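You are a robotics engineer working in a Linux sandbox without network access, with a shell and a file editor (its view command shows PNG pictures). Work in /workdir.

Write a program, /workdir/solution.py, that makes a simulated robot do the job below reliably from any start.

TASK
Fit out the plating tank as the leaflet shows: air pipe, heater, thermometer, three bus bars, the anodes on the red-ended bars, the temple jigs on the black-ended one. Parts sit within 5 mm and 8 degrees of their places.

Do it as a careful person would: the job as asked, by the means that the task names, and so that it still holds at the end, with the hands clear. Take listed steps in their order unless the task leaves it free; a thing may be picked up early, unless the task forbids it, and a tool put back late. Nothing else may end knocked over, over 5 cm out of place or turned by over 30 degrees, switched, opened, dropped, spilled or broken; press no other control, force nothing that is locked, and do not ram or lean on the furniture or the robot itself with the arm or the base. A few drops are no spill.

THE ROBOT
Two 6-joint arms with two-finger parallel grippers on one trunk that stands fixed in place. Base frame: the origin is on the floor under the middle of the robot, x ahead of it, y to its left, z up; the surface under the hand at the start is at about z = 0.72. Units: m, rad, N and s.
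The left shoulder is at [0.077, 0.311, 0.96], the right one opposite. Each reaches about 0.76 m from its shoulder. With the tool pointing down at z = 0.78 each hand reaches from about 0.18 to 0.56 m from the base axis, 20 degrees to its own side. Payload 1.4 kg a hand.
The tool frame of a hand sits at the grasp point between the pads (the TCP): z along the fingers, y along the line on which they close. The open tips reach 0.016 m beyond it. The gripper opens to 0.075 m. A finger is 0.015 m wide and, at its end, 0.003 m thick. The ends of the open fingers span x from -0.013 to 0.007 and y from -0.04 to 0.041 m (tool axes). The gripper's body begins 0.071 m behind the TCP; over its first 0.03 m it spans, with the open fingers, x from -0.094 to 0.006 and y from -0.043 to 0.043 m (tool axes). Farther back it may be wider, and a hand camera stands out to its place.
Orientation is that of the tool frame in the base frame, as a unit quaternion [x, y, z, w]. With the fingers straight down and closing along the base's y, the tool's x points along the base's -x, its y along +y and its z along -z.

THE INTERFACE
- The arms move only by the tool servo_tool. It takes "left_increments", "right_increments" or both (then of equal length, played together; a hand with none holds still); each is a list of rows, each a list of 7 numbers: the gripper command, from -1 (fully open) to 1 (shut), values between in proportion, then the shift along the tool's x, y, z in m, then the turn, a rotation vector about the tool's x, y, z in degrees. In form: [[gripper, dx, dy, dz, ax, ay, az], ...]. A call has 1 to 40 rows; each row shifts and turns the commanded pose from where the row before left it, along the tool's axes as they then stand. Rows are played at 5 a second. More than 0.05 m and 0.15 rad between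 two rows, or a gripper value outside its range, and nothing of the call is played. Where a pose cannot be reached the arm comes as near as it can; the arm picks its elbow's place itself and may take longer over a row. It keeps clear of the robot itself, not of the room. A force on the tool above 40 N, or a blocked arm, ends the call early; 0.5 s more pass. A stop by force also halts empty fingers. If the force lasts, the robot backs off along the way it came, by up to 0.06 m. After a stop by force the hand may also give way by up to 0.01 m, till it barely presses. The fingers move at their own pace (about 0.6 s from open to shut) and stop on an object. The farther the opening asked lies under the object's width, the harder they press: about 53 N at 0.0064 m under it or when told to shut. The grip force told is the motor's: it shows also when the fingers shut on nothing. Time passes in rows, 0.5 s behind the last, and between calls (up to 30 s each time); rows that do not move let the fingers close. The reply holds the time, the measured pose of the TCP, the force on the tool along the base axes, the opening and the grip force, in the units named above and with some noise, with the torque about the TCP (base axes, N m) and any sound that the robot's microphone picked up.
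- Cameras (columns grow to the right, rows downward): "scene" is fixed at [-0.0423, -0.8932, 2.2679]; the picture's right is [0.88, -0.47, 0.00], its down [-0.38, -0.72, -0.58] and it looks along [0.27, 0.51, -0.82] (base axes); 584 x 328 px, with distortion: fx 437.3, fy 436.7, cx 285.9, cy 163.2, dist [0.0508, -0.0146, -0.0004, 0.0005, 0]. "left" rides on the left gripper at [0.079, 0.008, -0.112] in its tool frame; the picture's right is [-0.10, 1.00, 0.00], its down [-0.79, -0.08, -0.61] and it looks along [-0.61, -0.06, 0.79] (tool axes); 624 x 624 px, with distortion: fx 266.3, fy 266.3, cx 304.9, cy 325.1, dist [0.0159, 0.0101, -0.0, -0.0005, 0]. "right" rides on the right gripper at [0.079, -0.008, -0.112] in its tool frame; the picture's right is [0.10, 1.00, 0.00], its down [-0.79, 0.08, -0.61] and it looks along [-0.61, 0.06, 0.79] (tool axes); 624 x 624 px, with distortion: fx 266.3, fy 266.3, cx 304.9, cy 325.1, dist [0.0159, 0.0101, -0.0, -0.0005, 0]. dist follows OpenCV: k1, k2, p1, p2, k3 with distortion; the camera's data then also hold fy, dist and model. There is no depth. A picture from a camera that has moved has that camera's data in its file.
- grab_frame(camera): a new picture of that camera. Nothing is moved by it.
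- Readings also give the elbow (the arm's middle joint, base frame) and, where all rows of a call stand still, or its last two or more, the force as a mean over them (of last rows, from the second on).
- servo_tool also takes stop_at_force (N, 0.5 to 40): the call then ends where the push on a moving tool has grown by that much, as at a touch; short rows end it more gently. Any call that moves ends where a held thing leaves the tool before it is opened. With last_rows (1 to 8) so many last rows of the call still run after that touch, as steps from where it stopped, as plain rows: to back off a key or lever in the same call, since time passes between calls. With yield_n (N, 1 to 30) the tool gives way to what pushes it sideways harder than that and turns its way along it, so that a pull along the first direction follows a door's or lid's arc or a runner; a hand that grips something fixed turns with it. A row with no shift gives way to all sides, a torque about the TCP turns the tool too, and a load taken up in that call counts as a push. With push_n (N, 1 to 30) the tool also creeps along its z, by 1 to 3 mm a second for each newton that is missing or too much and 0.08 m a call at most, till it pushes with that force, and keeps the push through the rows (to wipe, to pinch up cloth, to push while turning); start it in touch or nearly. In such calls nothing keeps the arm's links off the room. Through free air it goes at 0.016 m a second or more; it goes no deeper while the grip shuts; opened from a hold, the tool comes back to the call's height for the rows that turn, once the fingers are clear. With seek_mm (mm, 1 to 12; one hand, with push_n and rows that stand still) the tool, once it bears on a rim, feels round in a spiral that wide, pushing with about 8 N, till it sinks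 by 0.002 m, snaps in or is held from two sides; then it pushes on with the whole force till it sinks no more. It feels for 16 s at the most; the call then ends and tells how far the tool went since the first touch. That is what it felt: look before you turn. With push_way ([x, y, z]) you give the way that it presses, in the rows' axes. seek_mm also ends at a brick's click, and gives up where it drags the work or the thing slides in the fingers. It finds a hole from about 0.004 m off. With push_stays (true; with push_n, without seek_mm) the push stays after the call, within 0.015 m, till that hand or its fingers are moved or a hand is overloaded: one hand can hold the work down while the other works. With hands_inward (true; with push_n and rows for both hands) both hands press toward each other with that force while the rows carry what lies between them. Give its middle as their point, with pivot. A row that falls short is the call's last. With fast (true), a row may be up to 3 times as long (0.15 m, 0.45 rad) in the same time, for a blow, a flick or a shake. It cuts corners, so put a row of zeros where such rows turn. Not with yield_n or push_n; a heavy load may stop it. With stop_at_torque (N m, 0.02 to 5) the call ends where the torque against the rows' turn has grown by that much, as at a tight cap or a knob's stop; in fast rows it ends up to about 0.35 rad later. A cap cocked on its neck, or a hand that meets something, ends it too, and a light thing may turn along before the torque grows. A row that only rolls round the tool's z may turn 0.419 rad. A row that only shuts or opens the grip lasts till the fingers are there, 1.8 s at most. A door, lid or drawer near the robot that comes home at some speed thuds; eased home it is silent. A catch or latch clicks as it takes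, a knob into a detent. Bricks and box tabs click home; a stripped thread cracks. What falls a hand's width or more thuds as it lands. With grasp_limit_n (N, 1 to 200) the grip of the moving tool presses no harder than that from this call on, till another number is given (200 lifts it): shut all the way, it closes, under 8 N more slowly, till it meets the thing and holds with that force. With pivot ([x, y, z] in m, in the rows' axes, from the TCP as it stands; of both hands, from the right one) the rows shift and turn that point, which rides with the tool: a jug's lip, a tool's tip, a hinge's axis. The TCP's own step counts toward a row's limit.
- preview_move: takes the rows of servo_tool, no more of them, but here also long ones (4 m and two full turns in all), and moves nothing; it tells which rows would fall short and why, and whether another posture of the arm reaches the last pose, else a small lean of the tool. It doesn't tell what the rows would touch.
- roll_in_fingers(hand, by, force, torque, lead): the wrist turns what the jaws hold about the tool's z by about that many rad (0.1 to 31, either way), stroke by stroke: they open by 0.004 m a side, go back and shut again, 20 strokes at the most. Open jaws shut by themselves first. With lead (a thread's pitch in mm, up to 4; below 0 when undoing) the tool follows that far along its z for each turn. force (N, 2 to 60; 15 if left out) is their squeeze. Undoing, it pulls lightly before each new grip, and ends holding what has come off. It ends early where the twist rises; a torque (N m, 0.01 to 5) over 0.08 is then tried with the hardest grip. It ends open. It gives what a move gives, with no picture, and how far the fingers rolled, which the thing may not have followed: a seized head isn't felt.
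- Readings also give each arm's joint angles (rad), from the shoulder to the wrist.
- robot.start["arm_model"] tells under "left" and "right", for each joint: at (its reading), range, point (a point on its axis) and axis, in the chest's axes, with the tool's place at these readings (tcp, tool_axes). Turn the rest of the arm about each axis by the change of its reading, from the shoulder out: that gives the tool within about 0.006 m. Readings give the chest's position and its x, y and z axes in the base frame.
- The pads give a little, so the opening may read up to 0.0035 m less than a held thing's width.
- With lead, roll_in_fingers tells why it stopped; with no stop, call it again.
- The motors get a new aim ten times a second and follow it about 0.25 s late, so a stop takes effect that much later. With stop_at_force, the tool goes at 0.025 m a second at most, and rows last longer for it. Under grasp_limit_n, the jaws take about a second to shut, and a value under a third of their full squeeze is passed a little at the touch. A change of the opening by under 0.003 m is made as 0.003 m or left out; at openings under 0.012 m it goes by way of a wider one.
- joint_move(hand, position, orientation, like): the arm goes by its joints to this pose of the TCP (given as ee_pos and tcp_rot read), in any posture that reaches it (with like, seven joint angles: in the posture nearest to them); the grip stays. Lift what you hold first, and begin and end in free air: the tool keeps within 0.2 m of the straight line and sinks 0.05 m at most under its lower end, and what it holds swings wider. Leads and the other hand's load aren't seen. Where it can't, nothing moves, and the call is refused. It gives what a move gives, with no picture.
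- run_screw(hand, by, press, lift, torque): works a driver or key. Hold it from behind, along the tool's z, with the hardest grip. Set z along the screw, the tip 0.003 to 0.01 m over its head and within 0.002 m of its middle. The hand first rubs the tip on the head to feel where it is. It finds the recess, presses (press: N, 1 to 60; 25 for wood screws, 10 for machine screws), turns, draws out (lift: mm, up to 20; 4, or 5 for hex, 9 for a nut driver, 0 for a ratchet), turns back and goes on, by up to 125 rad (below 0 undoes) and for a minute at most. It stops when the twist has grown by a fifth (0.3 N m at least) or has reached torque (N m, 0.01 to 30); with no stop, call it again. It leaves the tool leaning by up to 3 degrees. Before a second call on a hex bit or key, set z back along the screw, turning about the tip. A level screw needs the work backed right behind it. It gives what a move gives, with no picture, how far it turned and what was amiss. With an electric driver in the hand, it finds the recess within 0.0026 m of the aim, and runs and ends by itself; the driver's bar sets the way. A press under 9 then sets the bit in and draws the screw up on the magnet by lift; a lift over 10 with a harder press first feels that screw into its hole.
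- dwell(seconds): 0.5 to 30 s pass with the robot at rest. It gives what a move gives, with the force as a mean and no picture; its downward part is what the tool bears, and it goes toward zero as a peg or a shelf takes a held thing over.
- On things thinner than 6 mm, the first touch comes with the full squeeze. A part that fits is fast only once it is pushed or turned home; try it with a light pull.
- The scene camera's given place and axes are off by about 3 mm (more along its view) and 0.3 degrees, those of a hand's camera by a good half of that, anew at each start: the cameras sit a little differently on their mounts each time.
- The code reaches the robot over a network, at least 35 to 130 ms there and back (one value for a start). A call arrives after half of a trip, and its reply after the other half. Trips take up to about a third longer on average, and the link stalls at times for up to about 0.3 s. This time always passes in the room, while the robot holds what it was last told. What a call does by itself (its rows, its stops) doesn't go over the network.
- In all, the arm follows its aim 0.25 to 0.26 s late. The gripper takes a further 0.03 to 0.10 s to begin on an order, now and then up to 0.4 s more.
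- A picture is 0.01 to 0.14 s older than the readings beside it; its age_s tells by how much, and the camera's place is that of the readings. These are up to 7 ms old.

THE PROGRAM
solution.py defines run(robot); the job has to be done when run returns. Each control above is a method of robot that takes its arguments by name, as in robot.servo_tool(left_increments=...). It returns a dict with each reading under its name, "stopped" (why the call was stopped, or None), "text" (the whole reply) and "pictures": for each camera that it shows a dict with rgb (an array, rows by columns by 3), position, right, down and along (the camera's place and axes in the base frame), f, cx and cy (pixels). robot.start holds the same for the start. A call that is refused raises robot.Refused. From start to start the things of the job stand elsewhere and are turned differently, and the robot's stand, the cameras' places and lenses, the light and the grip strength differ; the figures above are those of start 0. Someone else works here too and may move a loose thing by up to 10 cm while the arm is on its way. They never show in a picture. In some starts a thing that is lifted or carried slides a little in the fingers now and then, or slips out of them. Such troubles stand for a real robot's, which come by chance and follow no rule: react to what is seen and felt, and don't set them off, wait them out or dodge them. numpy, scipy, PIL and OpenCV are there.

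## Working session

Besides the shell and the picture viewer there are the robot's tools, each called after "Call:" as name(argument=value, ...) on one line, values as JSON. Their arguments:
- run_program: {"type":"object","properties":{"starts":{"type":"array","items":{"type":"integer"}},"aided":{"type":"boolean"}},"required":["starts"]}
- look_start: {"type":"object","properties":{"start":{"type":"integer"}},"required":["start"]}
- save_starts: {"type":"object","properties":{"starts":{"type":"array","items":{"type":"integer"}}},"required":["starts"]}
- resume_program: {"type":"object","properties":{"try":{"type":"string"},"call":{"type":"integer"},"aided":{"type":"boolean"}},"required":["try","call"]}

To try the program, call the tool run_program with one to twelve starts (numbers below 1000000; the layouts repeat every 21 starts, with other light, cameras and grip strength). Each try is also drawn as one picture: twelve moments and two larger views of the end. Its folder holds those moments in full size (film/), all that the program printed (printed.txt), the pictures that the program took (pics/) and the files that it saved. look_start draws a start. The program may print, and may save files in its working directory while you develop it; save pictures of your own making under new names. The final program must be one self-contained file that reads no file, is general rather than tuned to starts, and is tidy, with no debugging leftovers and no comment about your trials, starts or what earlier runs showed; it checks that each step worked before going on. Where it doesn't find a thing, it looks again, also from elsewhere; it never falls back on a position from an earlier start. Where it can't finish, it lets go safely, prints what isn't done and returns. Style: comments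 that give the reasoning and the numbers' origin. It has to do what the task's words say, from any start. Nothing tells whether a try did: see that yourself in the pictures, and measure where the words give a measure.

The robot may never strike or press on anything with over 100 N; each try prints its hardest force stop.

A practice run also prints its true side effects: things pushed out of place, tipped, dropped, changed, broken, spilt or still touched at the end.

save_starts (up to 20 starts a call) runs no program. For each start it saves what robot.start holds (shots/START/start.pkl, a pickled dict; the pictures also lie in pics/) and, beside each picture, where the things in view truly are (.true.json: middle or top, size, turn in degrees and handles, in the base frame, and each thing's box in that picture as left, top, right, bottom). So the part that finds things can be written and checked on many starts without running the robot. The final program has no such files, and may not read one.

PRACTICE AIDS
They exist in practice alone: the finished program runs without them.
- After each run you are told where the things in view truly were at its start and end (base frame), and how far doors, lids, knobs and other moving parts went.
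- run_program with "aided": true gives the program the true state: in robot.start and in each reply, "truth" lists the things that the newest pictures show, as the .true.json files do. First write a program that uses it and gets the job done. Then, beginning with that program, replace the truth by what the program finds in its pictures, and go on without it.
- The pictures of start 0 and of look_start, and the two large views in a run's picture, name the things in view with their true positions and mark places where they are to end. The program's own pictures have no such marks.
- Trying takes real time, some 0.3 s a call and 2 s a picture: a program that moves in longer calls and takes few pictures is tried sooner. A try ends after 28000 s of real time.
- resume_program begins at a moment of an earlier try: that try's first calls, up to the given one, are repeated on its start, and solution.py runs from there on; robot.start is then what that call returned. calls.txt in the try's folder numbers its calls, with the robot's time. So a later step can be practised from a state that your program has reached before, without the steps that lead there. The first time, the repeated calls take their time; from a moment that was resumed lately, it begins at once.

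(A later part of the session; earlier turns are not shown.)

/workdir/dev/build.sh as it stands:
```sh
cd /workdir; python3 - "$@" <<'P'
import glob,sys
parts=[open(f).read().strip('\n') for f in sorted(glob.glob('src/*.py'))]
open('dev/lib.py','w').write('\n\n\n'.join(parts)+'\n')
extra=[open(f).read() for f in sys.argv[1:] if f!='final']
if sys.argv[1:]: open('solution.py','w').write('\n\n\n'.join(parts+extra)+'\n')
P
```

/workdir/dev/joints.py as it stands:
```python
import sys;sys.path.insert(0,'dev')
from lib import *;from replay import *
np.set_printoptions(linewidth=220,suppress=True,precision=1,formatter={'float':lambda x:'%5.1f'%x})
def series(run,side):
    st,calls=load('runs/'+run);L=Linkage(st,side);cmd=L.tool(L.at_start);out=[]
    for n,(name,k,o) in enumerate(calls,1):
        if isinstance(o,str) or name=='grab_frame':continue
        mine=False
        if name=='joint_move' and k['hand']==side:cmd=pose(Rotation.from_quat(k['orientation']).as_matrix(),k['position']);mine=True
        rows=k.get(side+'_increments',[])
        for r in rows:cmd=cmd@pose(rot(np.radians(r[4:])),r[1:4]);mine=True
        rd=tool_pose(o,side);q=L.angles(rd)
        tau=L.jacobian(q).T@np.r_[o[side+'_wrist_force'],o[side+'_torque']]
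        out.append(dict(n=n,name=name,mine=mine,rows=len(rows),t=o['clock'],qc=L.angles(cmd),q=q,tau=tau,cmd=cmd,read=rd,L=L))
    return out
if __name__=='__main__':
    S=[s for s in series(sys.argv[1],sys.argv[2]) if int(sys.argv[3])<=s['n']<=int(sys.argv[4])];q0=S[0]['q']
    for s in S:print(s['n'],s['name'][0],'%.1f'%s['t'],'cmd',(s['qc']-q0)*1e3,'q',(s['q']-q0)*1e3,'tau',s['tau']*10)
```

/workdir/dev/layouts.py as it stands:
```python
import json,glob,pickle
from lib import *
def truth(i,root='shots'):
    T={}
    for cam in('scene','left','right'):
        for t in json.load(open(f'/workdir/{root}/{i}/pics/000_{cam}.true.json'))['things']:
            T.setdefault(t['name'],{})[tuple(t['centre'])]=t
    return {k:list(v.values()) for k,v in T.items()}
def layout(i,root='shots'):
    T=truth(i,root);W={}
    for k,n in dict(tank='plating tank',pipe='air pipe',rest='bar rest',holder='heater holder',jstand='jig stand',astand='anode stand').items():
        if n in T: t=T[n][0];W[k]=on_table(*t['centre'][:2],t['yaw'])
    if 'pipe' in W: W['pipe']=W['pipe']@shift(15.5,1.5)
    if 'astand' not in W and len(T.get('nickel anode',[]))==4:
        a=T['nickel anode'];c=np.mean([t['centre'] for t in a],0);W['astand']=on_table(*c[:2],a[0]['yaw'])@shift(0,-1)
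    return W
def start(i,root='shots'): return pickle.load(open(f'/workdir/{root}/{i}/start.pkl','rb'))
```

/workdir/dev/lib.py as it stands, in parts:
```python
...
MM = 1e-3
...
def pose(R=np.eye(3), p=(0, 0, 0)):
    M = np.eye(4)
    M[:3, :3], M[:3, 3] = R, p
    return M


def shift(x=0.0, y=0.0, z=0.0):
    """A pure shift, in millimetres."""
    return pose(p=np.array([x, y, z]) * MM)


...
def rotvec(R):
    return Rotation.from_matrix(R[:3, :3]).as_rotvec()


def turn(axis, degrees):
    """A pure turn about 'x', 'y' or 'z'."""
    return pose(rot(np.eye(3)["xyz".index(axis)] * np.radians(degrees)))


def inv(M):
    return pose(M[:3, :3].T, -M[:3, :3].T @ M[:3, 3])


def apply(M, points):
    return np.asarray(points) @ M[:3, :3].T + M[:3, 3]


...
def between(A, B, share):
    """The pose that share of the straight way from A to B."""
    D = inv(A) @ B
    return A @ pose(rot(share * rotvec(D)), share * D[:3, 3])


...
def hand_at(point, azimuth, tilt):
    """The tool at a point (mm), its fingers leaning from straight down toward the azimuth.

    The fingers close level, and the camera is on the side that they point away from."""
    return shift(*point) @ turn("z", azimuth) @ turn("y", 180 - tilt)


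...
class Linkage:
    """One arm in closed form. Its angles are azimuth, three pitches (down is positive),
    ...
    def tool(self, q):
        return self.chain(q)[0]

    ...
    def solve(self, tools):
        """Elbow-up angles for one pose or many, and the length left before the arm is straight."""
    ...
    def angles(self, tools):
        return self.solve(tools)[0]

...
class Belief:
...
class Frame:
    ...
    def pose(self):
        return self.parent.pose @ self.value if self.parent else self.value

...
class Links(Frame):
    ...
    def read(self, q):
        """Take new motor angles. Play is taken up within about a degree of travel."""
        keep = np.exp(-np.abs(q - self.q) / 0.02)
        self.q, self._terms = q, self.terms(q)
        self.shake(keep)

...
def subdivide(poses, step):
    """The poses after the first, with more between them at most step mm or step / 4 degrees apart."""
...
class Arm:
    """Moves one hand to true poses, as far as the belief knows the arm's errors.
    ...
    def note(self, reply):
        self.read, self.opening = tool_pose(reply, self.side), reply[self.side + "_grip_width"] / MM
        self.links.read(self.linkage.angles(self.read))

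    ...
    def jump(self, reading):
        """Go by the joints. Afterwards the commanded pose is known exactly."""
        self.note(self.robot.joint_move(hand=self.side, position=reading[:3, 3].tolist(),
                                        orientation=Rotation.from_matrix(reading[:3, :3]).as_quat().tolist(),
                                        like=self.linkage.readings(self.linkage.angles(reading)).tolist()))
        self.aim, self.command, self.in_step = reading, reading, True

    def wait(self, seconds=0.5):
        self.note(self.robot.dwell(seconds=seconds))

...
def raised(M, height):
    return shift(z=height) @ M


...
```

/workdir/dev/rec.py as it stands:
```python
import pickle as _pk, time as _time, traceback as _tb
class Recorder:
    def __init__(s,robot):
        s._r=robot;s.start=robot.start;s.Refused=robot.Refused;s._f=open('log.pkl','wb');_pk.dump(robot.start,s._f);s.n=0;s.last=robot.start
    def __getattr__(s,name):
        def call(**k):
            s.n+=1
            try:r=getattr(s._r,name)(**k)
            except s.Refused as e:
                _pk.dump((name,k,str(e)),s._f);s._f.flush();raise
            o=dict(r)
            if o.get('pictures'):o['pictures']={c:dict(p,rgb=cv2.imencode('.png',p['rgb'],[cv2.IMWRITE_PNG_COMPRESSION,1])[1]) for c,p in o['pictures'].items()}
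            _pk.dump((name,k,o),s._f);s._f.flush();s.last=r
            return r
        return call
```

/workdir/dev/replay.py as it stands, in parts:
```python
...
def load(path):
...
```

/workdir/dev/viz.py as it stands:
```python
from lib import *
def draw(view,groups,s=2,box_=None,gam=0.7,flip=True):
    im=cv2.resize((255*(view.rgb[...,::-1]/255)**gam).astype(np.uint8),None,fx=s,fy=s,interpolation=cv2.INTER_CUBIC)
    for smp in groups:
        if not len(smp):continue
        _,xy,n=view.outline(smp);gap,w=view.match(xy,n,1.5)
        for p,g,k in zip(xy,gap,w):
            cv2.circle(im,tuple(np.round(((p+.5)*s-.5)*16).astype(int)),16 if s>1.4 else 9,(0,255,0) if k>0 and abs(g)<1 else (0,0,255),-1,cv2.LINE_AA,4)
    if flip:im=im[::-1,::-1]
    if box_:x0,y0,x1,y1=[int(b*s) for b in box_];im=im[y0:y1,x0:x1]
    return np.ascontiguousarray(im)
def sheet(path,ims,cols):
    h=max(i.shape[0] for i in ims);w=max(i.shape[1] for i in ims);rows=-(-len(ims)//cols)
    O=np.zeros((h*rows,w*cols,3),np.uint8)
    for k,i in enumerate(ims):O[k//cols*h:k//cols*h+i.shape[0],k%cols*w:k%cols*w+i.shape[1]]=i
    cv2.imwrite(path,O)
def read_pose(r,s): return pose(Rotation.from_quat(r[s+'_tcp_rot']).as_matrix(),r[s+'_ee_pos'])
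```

```bash
cd /workdir && cat > dev/j2.py <<'E'
import sys;sys.path.insert(0,'dev')
from joints import *
run,side,a,b=sys.argv[1],sys.argv[2],int(sys.argv[3]),int(sys.argv[4])
st,calls=load('runs/'+run)
S=[s for s in series(run,side) if a<=s['n']<=b];L=S[0]['L'];q0=S[0]['qc'];p0=S[0]['cmd'][:3,3]
print('q0',np.degrees(q0))
for s in S:
    o=calls[s['n']-1][2];q=(np.array(o[side+'_joint angles'])[L.JOINTS]-L.zero)*L.signs
    print(s['n'],s['name'][0],s['rows'],'cmd',(s['qc']-q0)*1e3,'err',(q-s['qc'])*1e3,'p',(s['read'][:3,3]-p0)*1e3)
print(o[side+'_joint angles'],o[side+'_ee_pos'],o[side+'_tcp_rot'])
E
OMP_NUM_THREADS=1 python3 dev/j2.py 015_start5 right 1 146 | awk 'NR<=17 || (NR>=76 && NR<=102)|| NR>=119'
```

```text
q0 [ 11.5 -40.1  33.7  86.9  39.0 -75.1]
1 j 0 cmd [  0.0   0.0   0.0   0.0   0.0   0.0] err [  0.6  -8.2   5.7  -5.0 -33.5  60.5] p [ -1.8  -4.5  -0.7]
2 d 0 cmd [  0.0   0.0   0.0   0.0   0.0   0.0] err [ -0.4  -3.2  -4.3  -3.0 -14.5  11.5] p [  1.9  -1.7   1.4]
3 s 1 cmd [ -0.0   0.5  -0.9   0.4   0.0   1.7] err [ -0.3  -3.7  -3.3  -3.5 -14.5   9.8] p [  1.9  -1.7   1.4]
4 s 1 cmd [  0.0   0.0   0.0   0.0   0.0   0.0] err [ -0.4  -3.2  -4.3  -3.0 -14.5  11.5] p [  1.9  -1.6   1.4]
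5 s 1 cmd [ -0.0   0.5  -0.9   0.4   0.0   1.7] err [  0.7  -4.7   1.7  -3.5 -12.5   9.8] p [  0.6  -1.7   0.4]
6 s 1 cmd [  0.0   0.0   0.0   0.0   0.0   0.0] err [  0.6  -4.2   0.7  -3.0 -12.5  11.5] p [  0.6  -1.7   0.4]
7 s 1 cmd [ -0.0   0.5  -0.9   0.4   0.0   1.7] err [ -0.3  -1.7  -7.3  -3.5 -12.5   8.8] p [  2.4  -1.7   1.5]
8 s 1 cmd [  0.0   0.0   0.0   0.0   0.0   0.0] err [ -0.4  -1.2  -8.3  -1.0 -12.5  10.5] p [  2.2  -1.7   1.4]
9 s 1 cmd [ -0.0   0.5  -0.9   0.4   0.0   1.7] err [ -0.3   0.3  -7.3  -1.5 -12.5   8.8] p [  2.3  -1.7   1.4]
10 s 1 cmd [  0.0   0.0   0.0   0.0   0.0   0.0] err [  0.6  -1.2  -1.3  -1.0 -12.5  10.5] p [  0.5  -1.6   0.2]
11 s 1 cmd [ -0.0   0.5  -0.9   0.4   0.0   1.7] err [  0.7  -1.7  -0.3  -1.5 -12.5   8.8] p [  0.5  -1.6   0.2]
12 s 1 cmd [  0.0   0.0   0.0   0.0   0.0   0.0] err [  0.6  -1.2  -1.3  -1.0 -12.5  10.5] p [  0.5  -1.6   0.2]
13 s 1 cmd [ -0.0   0.5  -0.9   0.4   0.0   1.7] err [ -0.3   0.3  -7.3  -1.5 -12.5   8.8] p [  1.9  -1.6   1.2]
14 s 1 cmd [  0.0   0.0   0.0   0.0   0.0   0.0] err [ -0.4  -1.2  -2.3  -1.0 -12.5  10.5] p [  0.9  -2.1  -0.2]
15 s 2 cmd [ -0.0   0.5  -0.9   0.4   0.0   1.7] err [ -0.3  -1.7  -0.3  -1.5 -12.5   8.8] p [  0.8  -2.1  -0.3]
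16 s 2 cmd [  0.0   0.0   0.0   0.0   0.0   0.0] err [ -0.4  -1.2  -1.3  -1.0 -12.5  10.5] p [  0.7  -2.0  -0.4]
75 s 1 cmd [ -0.0   0.5  -0.9   0.4   0.0   1.7] err [ -0.3   3.3   6.7   1.5  -5.5   8.8] p [ -2.1  -1.3  -4.3]
76 s 1 cmd [ -0.0   0.0   0.0   0.0   0.0  -0.0] err [ -0.4   3.8   5.7   2.0  -5.5  10.5] p [ -2.1  -1.3  -4.2]
77 s 1 cmd [ -0.0   0.5  -0.9   0.4   0.0   1.7] err [ -0.3   2.3   6.7   1.5  -5.5   8.8] p [ -2.1  -1.3  -3.9]
78 s 1 cmd [ -0.0   0.0   0.0   0.0   0.0  -0.0] err [ -0.4   2.8   5.7   2.0  -5.5  10.5] p [ -1.8  -1.1  -3.8]
79 s 1 cmd [ -0.0   0.5  -0.9   0.4   0.0   1.7] err [ -0.3   2.3   6.7   1.5  -5.5   8.8] p [ -1.8  -1.1  -3.7]
80 s 1 cmd [ -0.0   0.0   0.0   0.0   0.0  -0.0] err [ -0.4   2.8   5.7   2.0  -5.5  10.5] p [ -1.8  -1.1  -3.6]
81 s 1 cmd [ -0.0   0.5  -0.9   0.4   0.0   1.7] err [ -0.3   2.3   6.7   1.5  -5.5   8.8] p [ -1.8  -1.1  -3.6]
82 s 1 cmd [ -0.0   0.0   0.0   0.0   0.0  -0.0] err [ -0.4   2.8   5.7   2.0  -5.5  10.5] p [ -1.8  -1.1  -3.5]
83 s 1 cmd [ -0.0   0.5  -0.9   0.4   0.0   1.7] err [ -0.3   2.3   6.7   1.5  -5.5   8.8] p [ -1.7  -1.1  -3.4]
84 s 1 cmd [ -0.0   0.0   0.0   0.0   0.0  -0.0] err [ -0.4   2.8   5.7   2.0  -5.5  10.5] p [ -1.7  -1.1  -3.4]
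85 s 1 cmd [ -0.0   0.5  -0.9   0.4   0.0   1.7] err [ -0.3   2.3   6.7   1.5  -5.5   8.8] p [ -1.7  -1.1  -3.3]
86 s 1 cmd [ -0.0   0.0   0.0   0.0   0.0  -0.0] err [ -0.4   2.8   5.7   2.0  -5.5  10.5] p [ -1.8  -1.2  -3.3]
87 s 1 cmd [ -0.0   7.4 -45.4  38.0   0.0  -0.0] err [ -0.4  -4.6  16.1 -22.0  -5.5  10.5] p [  1.5  -0.5   5.4]
88 s 1 cmd [ -0.0   3.4 -22.1  18.7   0.0  -0.0] err [  0.6  -0.6   6.8   3.3  -5.5  10.5] p [ -2.4  -0.4   1.7]
89 s 1 cmd [ -0.0   0.0   0.0   0.0   0.0  -0.0] err [  0.6   2.8   4.7   4.0  -5.5  10.5] p [ -2.4  -0.5  -2.9]
90 s 1 cmd [ -0.0  -1.5  10.6  -9.1   0.0  -0.0] err [ -0.4   4.3  -0.9   8.1  -5.5  10.5] p [ -1.9  -1.3  -4.0]
91 s 1 cmd [ -0.0  -2.8  21.0 -18.2   0.0  -0.0] err [ -0.4   3.6   2.8   8.2  -5.5  10.5] p [ -2.6  -1.3  -7.1]
92 s 1 cmd [ -0.0  -4.0  31.0 -27.1   0.0  -0.0] err [ -0.4   4.8   0.7   7.1  -5.5  10.5] p [ -2.1  -1.4  -9.0]
93 s 1 cmd [ -0.0  -5.0  40.9 -35.9   0.0  -0.0] err [ -0.4   5.8  -5.2   9.9  -5.5   8.5] p [ -1.8  -1.8 -10.0]
94 s 1 cmd [ -0.0  -5.9  50.5 -44.6   0.0  -0.0] err [ -0.4   2.7   2.2  10.6  -5.5   8.5] p [ -2.7  -1.6 -12.6]
95 s 1 cmd [ -0.0  -6.7  59.9 -53.1   0.0  -0.0] err [ -0.4   3.5  -1.2  10.1  -5.5   8.5] p [ -2.3  -1.0 -13.9]
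96 s 1 cmd [ -0.0  -7.4  69.1 -61.6   0.0  -0.0] err [  0.6   4.2   1.7   6.6  -5.5   8.5] p [ -2.3  -1.2 -17.0]
97 s 1 cmd [ -0.0  -8.0  78.0 -70.0   0.0  -0.0] err [ -0.4   3.8   2.7   6.0  -5.5   8.5] p [ -2.0  -1.3 -19.2]
98 s 1 cmd [ -0.0  -8.5  86.8 -78.3   0.0  -0.0] err [ -0.4   2.3   7.9   5.3  -5.5   8.5] p [ -3.0  -1.4 -21.7]
99 s 1 cmd [ -0.0  -8.8  95.4 -86.6   0.0  -0.0] err [  0.6   2.6  -0.7   6.6  -5.5   8.5] p [ -2.0  -0.6 -21.8]
100 s 1 cmd [ -0.0  -9.1 103.8 -94.7   0.0  -0.0] err [ -0.4   2.9  -0.1   7.7  -5.5   8.5] p [ -1.8  -1.6 -24.1]
101 s 1 cmd [ -0.0   0.0   0.0  -0.0   0.0  -0.0] err [ -0.4  -6.2  11.7 -26.0  -5.5   8.5] p [  3.7  -0.5  -0.4]
118 s 1 cmd [ -0.0   3.4 -22.1  18.7   0.0  -0.0] err [ -2.4  -9.6   8.8   6.3  -5.5   6.5] p [ -2.8  -2.3   5.3]
119 s 1 cmd [ -0.0  -0.0   0.0  -0.0   0.0  -0.0] err [ -2.4  -6.2   5.7   8.0  -5.5   6.5] p [ -2.5  -2.1   0.6]
120 s 1 cmd [ -0.0  -1.5  10.6  -9.1   0.0  -0.0] err [ -2.4  -4.7   7.1   4.1  -5.5   6.5] p [ -2.5  -2.0  -2.2]
121 s 1 cmd [ -0.0  -2.8  21.0 -18.2   0.0  -0.0] err [ -0.4  -3.4   2.8   8.2  -5.5   6.5] p [ -2.2  -1.3  -3.5]
122 s 1 cmd [ -0.0  -4.0  31.0 -27.1   0.0  -0.0] err [ -2.4  -2.2   2.7  10.1  -5.5   6.5] p [ -2.4  -2.5  -6.1]
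123 s 1 cmd [ -0.0  -5.0  40.9 -35.9   0.0  -0.0] err [ -2.4  -1.2   3.8   9.9  -5.5   6.5] p [ -2.4  -2.2  -8.7]
124 s 1 cmd [ -0.0  -5.9  50.5 -44.6   0.0  -0.0] err [ -2.4  -2.3   8.2   6.6  -5.5   6.5] p [ -2.6  -2.2 -12.2]
125 s 1 cmd [ -0.0  -6.7  59.9 -53.1   0.0  -0.0] err [ -2.4  -1.5   8.8   3.1  -5.5   6.5] p [ -2.6  -2.0 -14.3]
126 s 1 cmd [ -0.0  -7.4  69.1 -61.6   0.0  -0.0] err [ -2.4   1.2  -2.3  11.6  -5.5   6.5] p [ -2.1  -2.2 -14.4]
127 s 1 cmd [ -0.0  -8.0  78.0 -70.0   0.0  -0.0] err [ -2.4  -0.2   2.7   8.0  -5.5   6.5] p [ -2.3  -2.1 -17.5]
128 s 1 cmd [ -0.0  -8.5  86.8 -78.3   0.0  -0.0] err [ -2.4   0.3   2.9   9.3  -5.5   6.5] p [ -2.5  -2.0 -19.7]
129 s 1 cmd [ -0.0  -8.8  95.4 -86.6   0.0  -0.0] err [ -0.4   0.6   6.3   6.6  -5.5   6.5] p [ -3.1  -1.9 -22.6]
130 s 1 cmd [ -0.0  -9.1 103.8 -94.7   0.0  -0.0] err [ -2.4   0.9  -2.1  11.7  -5.5   6.5] p [ -2.2  -1.8 -23.1]
131 s 1 cmd [ -0.0  -0.0   0.0  -0.0   0.0  -0.0] err [ -4.4  -6.2   5.7 -20.0  -5.5   4.5] p [  4.0  -1.7   1.5]
132 s 1 cmd [ -0.0   7.4 -45.4  38.0   0.0  -0.0] err [ -2.4  -4.6   2.1  -9.0  -5.5   4.5] p [  2.5  -1.5  10.0]
133 s 1 cmd [ -0.0  -0.0   0.0  -0.0   0.0  -0.0] err [ -2.4   0.8  -6.3  18.0  -5.5   4.5] p [ -2.4  -2.5   0.3]
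134 s 2 cmd [ -0.0  -0.0   0.0  -0.0   0.0  -0.0] err [ -2.4   0.8  21.7  -8.0  -5.5   4.5] p [ -2.0  -2.6  -6.6]
135 s 2 cmd [ -0.0  -0.0   0.0  -0.0   0.0  -0.0] err [ -2.4   0.8  40.7 -29.0  -5.5   4.5] p [ -1.6  -2.2 -11.2]
136 j 0 cmd [  0.0   0.0   0.0   0.0   0.0   0.0] err [ -0.4  -1.2   9.7 -17.0  -5.5   4.5] p [  1.5  -0.2  -2.6]
137 s 1 cmd [  0.0   7.4 -45.4  38.0   0.0   0.0] err [ -0.4  -6.6   8.1 -16.0  -5.5   4.5] p [  2.3  -0.3   8.9]
138 s 1 cmd [  0.0   0.0   0.0   0.0   0.0   0.0] err [  0.6  -1.2   2.7  11.0  -5.5   4.5] p [ -3.0  -1.1  -1.3]
139 s 2 cmd [  0.0   0.0   0.0   0.0   0.0   0.0] err [ -0.4  -1.2  28.7 -17.0  -5.5   4.5] p [ -2.1  -0.8  -7.5]
140 s 2 cmd [  0.0   0.0   0.0   0.0   0.0   0.0] err [  0.6  -3.2  52.7 -36.0  -5.5   6.5] p [ -2.9  -0.9 -12.5]
141 j 0 cmd [  0.0   0.0   0.0   0.0   0.0   0.0] err [ -0.4  -1.2   5.7 -15.0  -5.5   4.5] p [  2.2  -0.2  -1.0]
142 s 1 cmd [  0.0   7.4 -45.4  38.0   0.0   0.0] err [  0.6  -8.6  13.1 -15.0  -5.5   4.5] p [  1.0  -0.3   8.3]
143 s 1 cmd [  0.0   0.0   0.0   0.0   0.0   0.0] err [  0.6  -1.2   0.7  11.0  -5.5   4.5] p [ -2.9  -1.1  -0.1]
144 s 2 cmd [  0.0   0.0   0.0   0.0   0.0   0.0] err [  0.6  -1.2  21.7 -12.0  -5.5   4.5] p [ -1.7  -0.5  -5.2]
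145 s 2 cmd [  0.0   0.0   0.0   0.0   0.0   0.0] err [  0.6  -3.2  51.7 -36.0  -5.5   4.5] p [ -2.7  -0.8 -12.5]
146 j 0 cmd [  0.0   0.0   0.0   0.0   0.0   0.0] err [ -0.4  -1.2   4.7 -15.0  -5.5   4.5] p [  2.2  -0.5  -0.6]
[0.201, 0.869, 0.0, 0.833, 1.262, 0.895, -1.306] [0.5372, -0.1305, 0.9294] [-0.664, 0.666, 0.237, 0.244]
```

```bash
cd /workdir && cat > dev/x_id3.py <<'E'
def run(robot):
    robot=Recorder(robot);belief=Belief();a=Arm(robot,belief,'right');L=a.linkage
    D=np.array([1.5,4,4,10,11,9])*1e-3
    def call(G,**k):
        seq=subdivide([a.command,G],8);out=[]
        for G in seq:
            X=inv(a.command)@G;a.command=G
            out.append([-1.0,*X[:3,3].tolist(),*np.degrees(rotvec(X)).tolist()])
        a.note(robot.servo_tool(right_increments=out,**k))
    def qread():return (np.array(robot.last['right_joint angles'])[L.JOINTS]-L.zero)*L.signs
    f=open('res.txt','w')
    for G0,drop in POSES:
        P=apply(inv(G0),G0[:3,3]-[0,0,drop*MM])
        a.jump(raised(G0,50));a.wait()
        for var in ('pose','shift','shift+ff','shift+ff+F','joint'):
            E=[]
            for rep in range(2):
                call(shift(20*(rep-.5),30*(.5-rep),50)@G0@turn('z',8*(rep-.5)))
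                aim=raised(G0,32);call(aim);a.wait()
                trim=np.zeros(3);T=np.eye(4);s=np.zeros(6);bias=np.zeros(6);e=[];first=True
                for h in list(np.arange(30,-1,-2.5))+[2.5,5,7.5,10,15,20]:
                    new=raised(G0,h);k=dict(stop_at_force=35) if 'F' in var else {}
                    if var=='pose':
                        T=T@between(np.eye(4),inv(a.read)@aim,.6);cmd=new@T
                    elif var=='joint':
                        q=L.angles(a.read);qr=qread();q=qr+(q-qr).clip(-7e-4,7e-4)
                        if not first:bias+=.4*(L.angles(aim)-q)
                        cmd=L.tool(L.angles(new)+bias+D*((L.angles(new)-q)/(.5*D)).clip(-1,1))
                    else:
                        if not first or 'ff' not in var:trim+=.5*(apply(aim,P)-apply(a.read,P))
                        cmd=new
                        if 'ff' in var:
                            s=(s+(L.angles(new)-L.angles(aim))/(.25*D)).clip(-1,1);cmd=L.tool(L.angles(new)+D*s)
                        cmd=pose(p=trim)@cmd
                    call(cmd,**k);aim=new;first=False
                    e.append(np.r_[(apply(a.read,P)-apply(aim,P))/MM,np.degrees(rotvec(a.read@inv(aim)))])
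                E.append(e);print(var,'\n',np.round(e,1).T,file=f)
            E=np.array(E);rms=lambda x:np.sqrt((x**2).mean((0,1))).round(2)
            print('%-11s'%var,'down',rms(E[:,7:13]),'up',rms(E[:,13:,:3]),file=open('sum.txt','a'))
POSES=[(hand_at((535,-130,935),90,40),100),(hand_at((590,-120,950),0,45),25),(hand_at((420,-200,950),10,25),25)]
E
bash dev/build.sh dev/rec.py dev/x_id3.py; OMP_NUM_THREADS=1 python3 - <<'E'
import sys;sys.path.insert(0,'dev')
from lib import *;import layouts
for i in (5,7):
  L=Linkage(layouts.start(i),'right')
  for G in (hand_at((535,-130,935),90,40),hand_at((590,-120,950),0,45),hand_at((420,-200,950),10,25)):
    for h in (0,50):
        q,sp=L.solve(raised(G,h));print(np.degrees(q).round(0),round(sp*1e3),np.degrees(np.minimum(q-L.limits[0],L.limits[1]-q)).min().round())
E
```

```text
[ 12. -40.  32.  88.  39. -75.] 20 13.0
[ 12. -29.   0. 110.  39. -75.] -2 -8.0
[ 22. -54.  58.  43. -15.  16.] 65 59.0
[ 22. -53.  46.  54. -15.  16.] 41 47.0
[ 16. -81.  89.  57.  -3.   5.] 147 44.0
[ 16. -81.  78.  69.  -3.   5.] 114 33.0
[ 12. -40.  32.  88.  39. -75.] 20 13.0
[ 12. -29.   0. 110.  39. -75.] -3 -8.0
[ 22. -53.  58.  43. -15.  16.] 64 59.0
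[ 22. -53.  46.  54. -15.  16.] 41 47.0
[ 16. -81.  89.  57.  -3.   5.] 146 44.0
[ 16. -81.  78.  69.  -3.   5.] 114 33.0
```

```bash
cd /workdir && sed -i 's/^POSES=.*/POSES=[(hand_at((520,-130,905),90,40),100),(hand_at((635,-120,940),0,45),25),(hand_at((420,-200,950),10,25),25)]/' dev/x_id3.py && bash dev/build.sh dev/rec.py dev/x_id3.py; OMP_NUM_THREADS=1 python3 - <<'E'
import sys;sys.path.insert(0,'dev')
from lib import *;import layouts
for i in (5,):
  L=Linkage(layouts.start(i),'right')
  for G in (hand_at((520,-130,905),90,40),hand_at((635,-120,940),0,45)):
    for h in (0,50):
      for d in (-1,1):
        q,sp=L.solve(shift(10*d,-15*d)@raised(G,h)@turn('z',4*d));print(np.degrees(q).round(0),round(sp*1e3),np.degrees(np.minimum(q-L.limits[0],L.limits[1]-q)).min().round())
E
python3 - <<'E'
import sys;sys.path.insert(0,'/workdir/dev')
import os;os.chdir('/workdir')
import layouts
for i in (5,7): print(i,[(t['name'],[round(x,3) for x in t['centre']]) for t in layouts.layout(i)][:0] if isinstance(layouts.layout(i),list) else type(layouts.layout(i)))
E
```

```text
[ 14. -49.  54.  73.  39. -76.] 57 29.0
[ 10. -42.  42.  81.  39. -73.] 34 20.0
[ 14. -49.  43.  84.  39. -76.] 36 18.0
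[ 10. -40.  27.  95.  39. -73.] 14 7.0
[ 23. -42.  41.  48. -16.  12.] 33 53.0
[ 18. -40.  38.  49. -13.  17.] 28 50.0
[ 23. -39.  24.  62. -16.  12.] 12 36.0
[ 18. -37.  19.  64. -13.  17.] 7 31.0
5 <class 'dict'>
7 <class 'dict'>
```

Call:
run_program(starts=[5,7])

```text
start 5: the program ran to its end; ended at 580 s after 666 calls; force stops 0; side effects: none; picture: runs/016_start5/film.png
truly, at the start (base frame, m): plating tank middle [0.551, -0.099, 0.779], turned -95.0 degrees; air pipe middle [0.375, -0.407, 0.797], turned -93.0 degrees; rod heater middle [0.406, 0.205, 0.799], turned -120.0 degrees; stem thermometer middle [0.381, 0.161, 0.795], turned -120.0 degrees; red-ended bus bar middle [0.36, -0.088, 0.74], turned -91.0 degrees; black-ended bus bar middle [0.33, -0.088, 0.74], turned -91.0 degrees; red-ended bus bar middle [0.39, -0.088, 0.74], turned -91.0 degrees; nickel anode middle [0.55, 0.236, 0.805], turned -118.0 degrees; nickel anode middle [0.516, 0.171, 0.805], turned -118.0 degrees; nickel anode middle [0.613, 0.204, 0.805], turned -118.0 degrees; nickel anode middle [0.578, 0.138, 0.805], turned -118.0 degrees; temple jig middle [0.504, -0.365, 0.805], turned -86.0 degrees; temple jig middle [0.574, -0.36, 0.805], turned -86.0 degrees; bar rest middle [0.36, -0.088, 0.729], turned -91.0 degrees; heater holder middle [0.393, 0.183, 0.772], turned -120.0 degrees; jig stand middle [0.539, -0.363, 0.78], turned -86.0 degrees
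truly, at the end (base frame, m): plating tank middle [0.551, -0.099, 0.779], turned -95.0 degrees; air pipe middle [0.375, -0.407, 0.797], turned -93.0 degrees; rod heater middle [0.406, 0.205, 0.799], turned -120.0 degrees; stem thermometer middle [0.381, 0.161, 0.795], turned -120.0 degrees; red-ended bus bar middle [0.36, -0.088, 0.74], turned -91.0 degrees; black-ended bus bar middle [0.33, -0.088, 0.74], turned -91.0 degrees; red-ended bus bar middle [0.39, -0.088, 0.74], turned -91.0 degrees; nickel anode middle [0.55, 0.236, 0.805], turned -118.0 degrees; nickel anode middle [0.516, 0.171, 0.805], turned -118.0 degrees; nickel anode middle [0.613, 0.204, 0.805], turned -118.0 degrees; nickel anode middle [0.578, 0.138, 0.805], turned -118.0 degrees; temple jig middle [0.504, -0.365, 0.805], turned -86.0 degrees; temple jig middle [0.574, -0.36, 0.805], turned -86.0 degrees; bar rest middle [0.36, -0.088, 0.729], turned -91.0 degrees; jig stand middle [0.539, -0.363, 0.78], turned -86.0 degrees; heater holder middle [0.393, 0.183, 0.772], turned -120.0 degrees

start 7: the program ran to its end; ended at 562 s after 666 calls; force stops 0; side effects: none; picture: runs/016_start7/film.png
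truly, at the start (base frame, m): plating tank middle [0.593, -0.086, 0.779], turned -90.0 degrees; air pipe middle [0.43, -0.398, 0.797], turned -91.0 degrees; rod heater middle [0.394, 0.23, 0.799], turned -104.0 degrees; stem thermometer middle [0.382, 0.181, 0.795], turned -104.0 degrees; red-ended bus bar middle [0.383, -0.06, 0.74], turned -101.0 degrees; black-ended bus bar middle [0.354, -0.054, 0.74], turned -101.0 degrees; red-ended bus bar middle [0.412, -0.066, 0.74], turned -101.0 degrees; nickel anode middle [0.503, 0.203, 0.805], turned -93.0 degrees; nickel anode middle [0.499, 0.129, 0.805], turned -93.0 degrees; nickel anode middle [0.573, 0.2, 0.805], turned -93.0 degrees; nickel anode middle [0.569, 0.126, 0.805], turned -93.0 degrees; temple jig middle [0.511, -0.319, 0.805], turned -89.0 degrees; temple jig middle [0.581, -0.317, 0.805], turned -89.0 degrees; bar rest middle [0.383, -0.06, 0.729], turned -101.0 degrees; heater holder middle [0.388, 0.206, 0.772], turned -104.0 degrees; jig stand middle [0.546, -0.318, 0.78], turned -89.0 degrees
truly, at the end (base frame, m): plating tank middle [0.593, -0.086, 0.779], turned -90.0 degrees; air pipe middle [0.43, -0.398, 0.797], turned -91.0 degrees; rod heater middle [0.394, 0.23, 0.799], turned -104.0 degrees; stem thermometer middle [0.382, 0.181, 0.795], turned -104.0 degrees; red-ended bus bar middle [0.383, -0.06, 0.74], turned -101.0 degrees; black-ended bus bar middle [0.354, -0.054, 0.74], turned -101.0 degrees; red-ended bus bar middle [0.412, -0.066, 0.74], turned -101.0 degrees; nickel anode middle [0.503, 0.203, 0.805], turned -93.0 degrees; nickel anode middle [0.499, 0.129, 0.805], turned -93.0 degrees; nickel anode middle [0.573, 0.2, 0.805], turned -93.0 degrees; nickel anode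 middle [0.569, 0.126, 0.805], turned -93.0 degrees; temple jig middle [0.511, -0.319, 0.805], turned -89.0 degrees; temple jig middle [0.581, -0.317, 0.805], turned -89.0 degrees; jig stand middle [0.546, -0.318, 0.78], turned -89.0 degrees; bar rest middle [0.383, -0.06, 0.729], turned -101.0 degrees; heater holder middle [0.388, 0.206, 0.772], turned -104.0 degrees
```

```bash
cd /workdir; cat runs/016_start5/sum.txt; echo; cat runs/016_start7/sum.txt
```

```text
pose        down [1.23 0.68 1.28 0.19 0.19 0.08] up [2.28 0.7  1.89]
shift       down [0.73 0.37 0.99 0.05 0.48 0.33] up [1.86 0.53 1.76]
shift+ff    down [0.74 0.56 1.08 0.06 0.3  0.17] up [0.76 0.48 1.21]
shift+ff+F  down [0.63 0.47 0.95 0.04 0.2  0.14] up [0.94 0.46 1.28]
joint       down [2.03 0.73 1.46 0.09 0.34 0.1 ] up [0.92 0.73 1.91]
pose        down [1.25 0.53 2.96 0.15 0.37 0.08] up [1.86 0.71 2.27]
shift       down [0.53 0.44 1.73 0.75 0.99 0.18] up [1.89 0.66 1.62]
shift+ff    down [0.61 0.44 1.35 0.57 0.46 0.12] up [1.15 0.58 2.41]
shift+ff+F  down [0.53 0.37 1.2  0.67 0.48 0.19] up [1.02 0.57 1.76]
joint       down [1.18 0.56 2.08 0.11 0.26 0.08] up [1.38 1.08 2.37]
pose        down [0.47 0.88 0.77 0.2  0.14 0.11] up [1.63 0.98 1.07]
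shift       down [0.62 0.42 0.54 0.59 0.42 0.28] up [1.72 0.58 1.19]
shift+ff    down [0.46 0.39 0.48 0.43 0.23 0.21] up [1.01 0.4  0.66]
shift+ff+F  down [0.69 0.55 0.62 0.47 0.29 0.24] up [0.87 0.39 0.89]
joint       down [0.35 0.58 0.84 0.1  0.15 0.11] up [1.19 0.51 1.04]

pose        down [0.61 0.56 1.24 0.1  0.13 0.06] up [1.85 0.89 1.69]
shift       down [0.66 0.4  0.86 0.1  0.42 0.39] up [1.29 0.5  1.96]
shift+ff    down [1.39 0.33 1.59 0.1  0.49 0.21] up [1.13 0.39 1.75]
shift+ff+F  down [0.72 0.47 1.6  0.04 0.34 0.21] up [0.6  0.35 1.23]
joint       down [0.59 0.67 1.25 0.05 0.1  0.1 ] up [1.09 0.81 1.35]
pose        down [0.46 0.67 1.46 0.21 0.13 0.07] up [1.91 1.08 2.14]
shift       down [0.66 0.52 1.99 0.62 0.94 0.08] up [1.91 0.86 1.06]
shift+ff    down [0.59 0.54 1.41 0.48 0.41 0.14] up [1.34 0.64 2.44]
shift+ff+F  down [0.45 0.47 0.91 0.42 0.39 0.3 ] up [1.31 0.71 2.89]
joint       down [0.92 1.18 1.9  0.1  0.27 0.11] up [1.23 0.72 2.07]
pose        down [0.52 0.7  0.83 0.07 0.15 0.11] up [1.6  0.47 1.  ]
shift       down [0.45 0.39 0.51 0.56 0.41 0.23] up [1.56 0.86 1.25]
shift+ff    down [0.44 0.39 0.45 0.34 0.2  0.2 ] up [0.92 0.29 0.97]
shift+ff+F  down [0.46 0.26 0.44 0.45 0.14 0.12] up [0.85 0.49 0.79]
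joint       down [0.62 0.45 0.76 0.05 0.13 0.1 ] up [1.01 0.65 0.71]
```

```bash
cd /workdir && python3 - <<'E'
import re,numpy as np
np.set_printoptions(linewidth=200,precision=1,suppress=True,formatter={'float':lambda x:'%4.1f'%x})
for r in (5,7):
    t=open(f'runs/016_start{r}/res.txt').read()
    B=re.findall(r'(\S+) \n \[\[(.*?)\]\]',t,re.S)
    for k,(v,b) in enumerate(B):
        if v=='shift+ff+F':
            A=np.array(re.findall(r'-?\d+\.\d*',b),float).reshape(6,-1)
            print(r,k//10,'x',A[0]);print('    y',A[1]);print('    z',A[2])
E
```

```text
5 0 x [ 3.8 -2.4  0.2  1.4 -1.2  0.1 -0.4 -0.3  1.1  0.4 -1.1 -0.3 -0.2  1.6 -0.7  1.7 -0.6  0.8 -0.8]
    y [-0.4 -0.5  0.0  0.6 -0.3 -0.2  0.3 -0.1  0.3  0.3 -0.7 -1.3 -0.2  0.0  0.2  0.2 -0.4  0.6  0.5]
    z [ 2.4 -2.0 -0.2  1.5 -1.7  0.2 -0.4 -0.6  0.8 -0.5 -1.9  0.5  1.3  1.7 -0.6  1.9 -0.1 -1.3 -2.5]
5 0 x [-0.4  0.6  0.0  0.0  0.4 -0.1  0.1  0.3  0.0 -0.1  0.8 -1.1  0.3  1.0  0.1  1.1  0.2  0.1 -1.0]
    y [-2.8 -0.6 -0.3 -0.0 -0.4  0.5  0.3  0.0 -0.2 -0.1  0.3  0.0 -0.3  0.2 -0.5  0.4  0.8  0.8  0.0]
    z [-3.8 -0.5  0.7  0.1  0.7 -0.3 -0.7 -0.7  0.2 -0.3  1.2 -1.3 -0.5  0.5  1.0  1.4  1.1  0.5 -0.2]
5 1 x [-2.0  0.0 -0.5 -0.3  0.3 -0.0 -0.2  0.7  0.5 -0.2 -0.5 -0.8 -0.1  1.5  1.3  1.1  0.8  0.9  0.8]
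    y [-1.6 -0.2  0.2 -0.4 -0.7  0.4 -0.4 -0.2  0.6 -0.3  0.0 -0.5 -0.4 -0.1  0.2  0.5  0.3  0.7  1.0]
    z [-2.0  3.8  1.3 -1.4 -0.5 -0.4 -2.1 -0.5  0.0 -1.1 -1.4 -0.4  1.7  1.4 -0.6 -3.2 -1.7  0.7  1.8]
5 1 x [-1.9  0.0 -0.4 -0.7  0.3 -0.7  0.5 -0.6 -0.1 -0.0  0.9  0.6 -0.5  0.8  1.4 -0.1  1.4  0.5 -0.4]
    y [ 1.8  0.8  1.1 -0.2  0.3  0.1 -0.3 -0.7 -0.1  0.1  0.2 -0.5  0.1  0.4  1.0  0.3  0.2  0.7  0.4]
    z [-2.2  0.9 -1.1 -1.9  0.9 -0.5  1.0 -0.7  1.1  1.1  2.0 -0.4 -1.9 -1.9  1.4 -2.4 -0.4 -2.3 -1.1]
5 2 x [-0.7 -0.4 -1.1  0.6  0.3 -0.3  0.3 -0.4 -0.5 -0.4 -0.2  1.1 -0.8  2.0  1.3 -0.1 -0.1  0.5 -0.5]
    y [-1.4 -0.7 -1.3 -0.6 -0.1  0.1 -0.0  0.2  0.4  0.0  0.9  0.9  0.1  0.3  0.3 -0.1  0.1 -0.1 -0.8]
    z [ 1.7  0.8 -0.3  0.0 -0.6 -0.4  0.2  0.0  0.2  0.2 -0.3  0.3 -1.7  0.1  1.5  0.6  0.6  0.1  0.2]
5 2 x [-2.9 -1.0  0.2 -0.3  0.5 -0.2  0.3  0.6 -0.9  0.4  1.2  0.3 -0.6  0.5  1.1  0.1 -0.7  0.9 -0.5]
    y [ 0.6  0.9  0.6  0.6  0.2 -0.3  0.2 -0.1  0.5  0.8 -0.3  0.1 -1.0  0.3  0.3 -0.3  0.4  0.8 -0.0]
    z [-0.7  0.2  1.5  0.8 -0.1 -0.8  0.9  0.3 -0.8 -0.4  0.7  0.0 -0.4 -0.9  1.9  0.4  0.1  1.3 -0.5]
7 0 x [ 0.5  0.4 -1.0  0.8  1.2 -0.6  1.0 -0.5 -0.5 -0.2 -0.7  0.3  0.4 -0.5 -0.2 -0.3 -0.9  0.5  0.6]
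    y [ 0.0 -0.1  0.1  0.1  0.5 -0.4 -0.1 -0.5  0.1 -0.1  0.3  0.5  1.0  0.4 -0.4  0.0 -0.1  0.1  0.2]
    z [ 0.1  0.7 -2.4  0.2  0.7 -1.1  1.2 -0.6 -1.0 -0.7 -1.4 -1.1  1.3  0.2  0.3  1.1  0.2  1.5  1.3]
7 0 x [-2.4 -0.7 -0.0  0.2 -0.3  0.9  0.1 -1.6 -0.4  0.6 -0.6  0.6 -1.2  0.6  1.0  0.6  0.6  0.4  0.4]
    y [ 1.8  0.4  0.6 -0.4  0.0 -0.3 -0.4 -0.1 -0.2 -0.1 -0.1  0.9  0.3 -0.3 -0.1 -0.2 -0.5  0.4 -0.8]
    z [-2.1 -0.2  2.1  1.3 -0.1  0.7 -0.1 -2.7 -0.2  1.0 -0.6 -0.3 -3.9  1.0  2.3  1.0  0.9  0.6 -2.1]
7 1 x [-1.6 -0.6 -0.9 -0.8  0.1 -1.0  1.3 -0.1  0.2 -0.1  0.0 -0.8  0.2  0.9  1.6 -0.4  0.6  0.9  0.2]
    y [ 0.3  0.2 -0.6 -0.5 -0.7 -1.0  0.2 -0.4  0.1  0.0  0.2 -0.1  0.7  1.0  0.1 -0.5  0.1 -0.1  0.3]
    z [ 1.3  3.3 -0.6 -2.1  0.7 -2.7  2.4 -0.2  0.3 -1.1 -0.3 -1.6  1.1 -0.8  1.3 -3.8 -1.9 -0.9  0.3]
7 1 x [-3.0 -1.2 -1.0  0.6  0.3 -0.5  0.1  0.7  0.2  1.0 -0.3  0.4  0.3  2.1 -1.4 -1.6  2.5  0.6  0.3]
    y [ 0.8  1.1  0.1  0.2  0.4 -0.2  0.5  0.3 -0.4 -0.0 -0.8  0.8  0.7  1.4 -0.1 -0.6  0.9 -1.3 -0.3]
    z [-2.8  1.9  0.8  2.5 -0.4 -2.1 -0.6  0.5 -0.9  0.6 -1.7  0.6  0.3  3.3 -2.9 -5.3  5.5  0.9  0.5]
7 2 x [-1.9  0.9  0.7  0.5  0.6 -0.2  0.4 -0.2 -1.1 -0.0  0.3 -0.6 -0.6  1.3  0.2 -0.1  0.1  0.6  0.3]
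    y [-1.7 -0.9 -0.4 -0.7  0.1  0.1 -0.4 -0.2 -0.1  0.2 -0.5  0.1 -0.1  1.2  0.5 -0.5  0.0  0.6  0.5]
    z [-1.1  1.6  0.9 -0.2 -0.4 -1.2  0.1  0.1 -0.1  0.8  0.3  0.4  0.6  1.5  0.1 -0.2 -0.1  0.0  0.2]
7 2 x [-1.4 -0.2 -0.6 -0.0  0.6 -0.1  0.1  0.3  0.0 -0.4 -0.0 -0.2  0.5  2.1 -0.3 -0.9  1.0  0.2  0.3]
    y [ 1.5  0.1 -0.1  0.4  0.6  0.4 -0.7 -0.4  0.3  0.1 -0.3 -0.2  0.0  0.6 -0.1 -0.3 -0.1 -0.1 -0.2]
    z [-0.4 -0.1 -1.1 -0.6  0.6  0.2 -0.1  0.1  0.6  0.1  0.5 -0.6  0.1  1.9  0.3 -0.9  0.5 -0.5  0.4]
```

```bash
cd /workdir && grep -n "PICK\|PUT\|LOOK" runs/011_start5/trace.txt | sed -n 1,200p | awk '/PICK bus/{p=1} p' | head -24 | cut -c1-170; cat dev/show.py; ls m | head -30
```

```text
217:217 PICK bus bar right az 180 tilt 28 lean 15
219:  220 LOOK r tank 0.87 anode 0.77 bar r 0.76 heate 0.83 | [0.94]
222:  223 LOOK r tank 0.79 bar r 0.73 anode 0.65 heate 0.89 | [0.82]
229:  230 LOOK r tank 0.91 bar r 0.57 heate 0.86 anode 0.50 | [0.8]
240:  241 LOOK r anode 0.75 tank 0.89 bar r 0.80 | [0.84]
247:246 PUT bus bar
249:  249 LOOK r tank 0.86 heate 0.86 anode 0.71 | [0.76]
259:  259 LOOK r tank 0.86 heate 0.90 anode 0.49 | [0.71]
267:  267 LOOK r tank 0.85 heate 0.93 | [0.57]
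279:  279 LOOK r tank 0.87 heate 0.94 | [0.65]
287:  287 LOOK r tank 0.86 heate 0.86 anode 0.53 | [0.78]
290:288 PICK bus bar right az 180 tilt 28 lean 6
292:  291 LOOK r tank 0.88 anode 0.81 bar r 0.82 heate 0.76 | [0.95]
295:  294 LOOK r anode 0.77 bar r 0.82 tank 0.78 | [0.8]
301:  300 LOOK r bar r 0.80 anode 0.80 tank 0.93 | [0.77]
312:  311 LOOK r anode 0.82 bar r 0.81 tank 0.95 heate 0.51 | [0.87]
319:316 PUT bus bar
321:  320 LOOK r tank 0.76 heate 0.83 bar r 0.72 | [0.78]
328:  327 LOOK r tank 0.76 heate 0.91 bar r 0.71 | [0.78]
337:  336 LOOK r tank 0.78 heate 0.84 bar r 0.71 | [0.79]
351:  350 LOOK r tank 0.75 heate 0.81 | [0.78]
359:  358 LOOK r tank 0.75 heate 0.82 bar r 0.70 anode 0.60 | [0.92]
362:359 PICK bus bar right az 180 tilt 25 lean 0
364:  362 LOOK r tank 0.86 anode 0.76 bar r 0.83 heate 0.77 | [0.94]
import sys,cv2,numpy as np
sys.path.insert(0,'dev')
from viz import sheet
run=sys.argv[1];ns=[a for a in sys.argv[2:] if a.isdigit()]
ims=[]
for n in ns:
    im=cv2.imread('runs/%s/look/%04d.jpg'%(run,int(n)))
    im=im[170:] if 'full' not in sys.argv else im
    cv2.putText(im,n,(5,20),0,.6,(255,255,0),2);ims.append(im)
sheet('v/a.png',ims,3)
an0.png
an1.png
an2.png
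an3.png
an4.png
ba.pkl
br0.png
br1.png
cams.pkl
gl-0.4.png
gl-1.png
gl0.2.png
gl0.6.png
gl1.png
gr-0.4.png
gr-1.png
gr0.2.png
gr0.6.png
gr1.png
ht0.png
ht1.png
ht2.png
jg0.png
jg1.png
jg2.png
jg3.png
jg4.png
lf0.png
lf1.png
lf2.png
```

```bash
cd /workdir && python3 dev/show.py 011_start5 220 241 267 287 336 358 && python3 - <<'E'
import cv2;print(cv2.imread('/workdir/v/a.png').shape)
E
```

```text
(908, 1872, 3)
```

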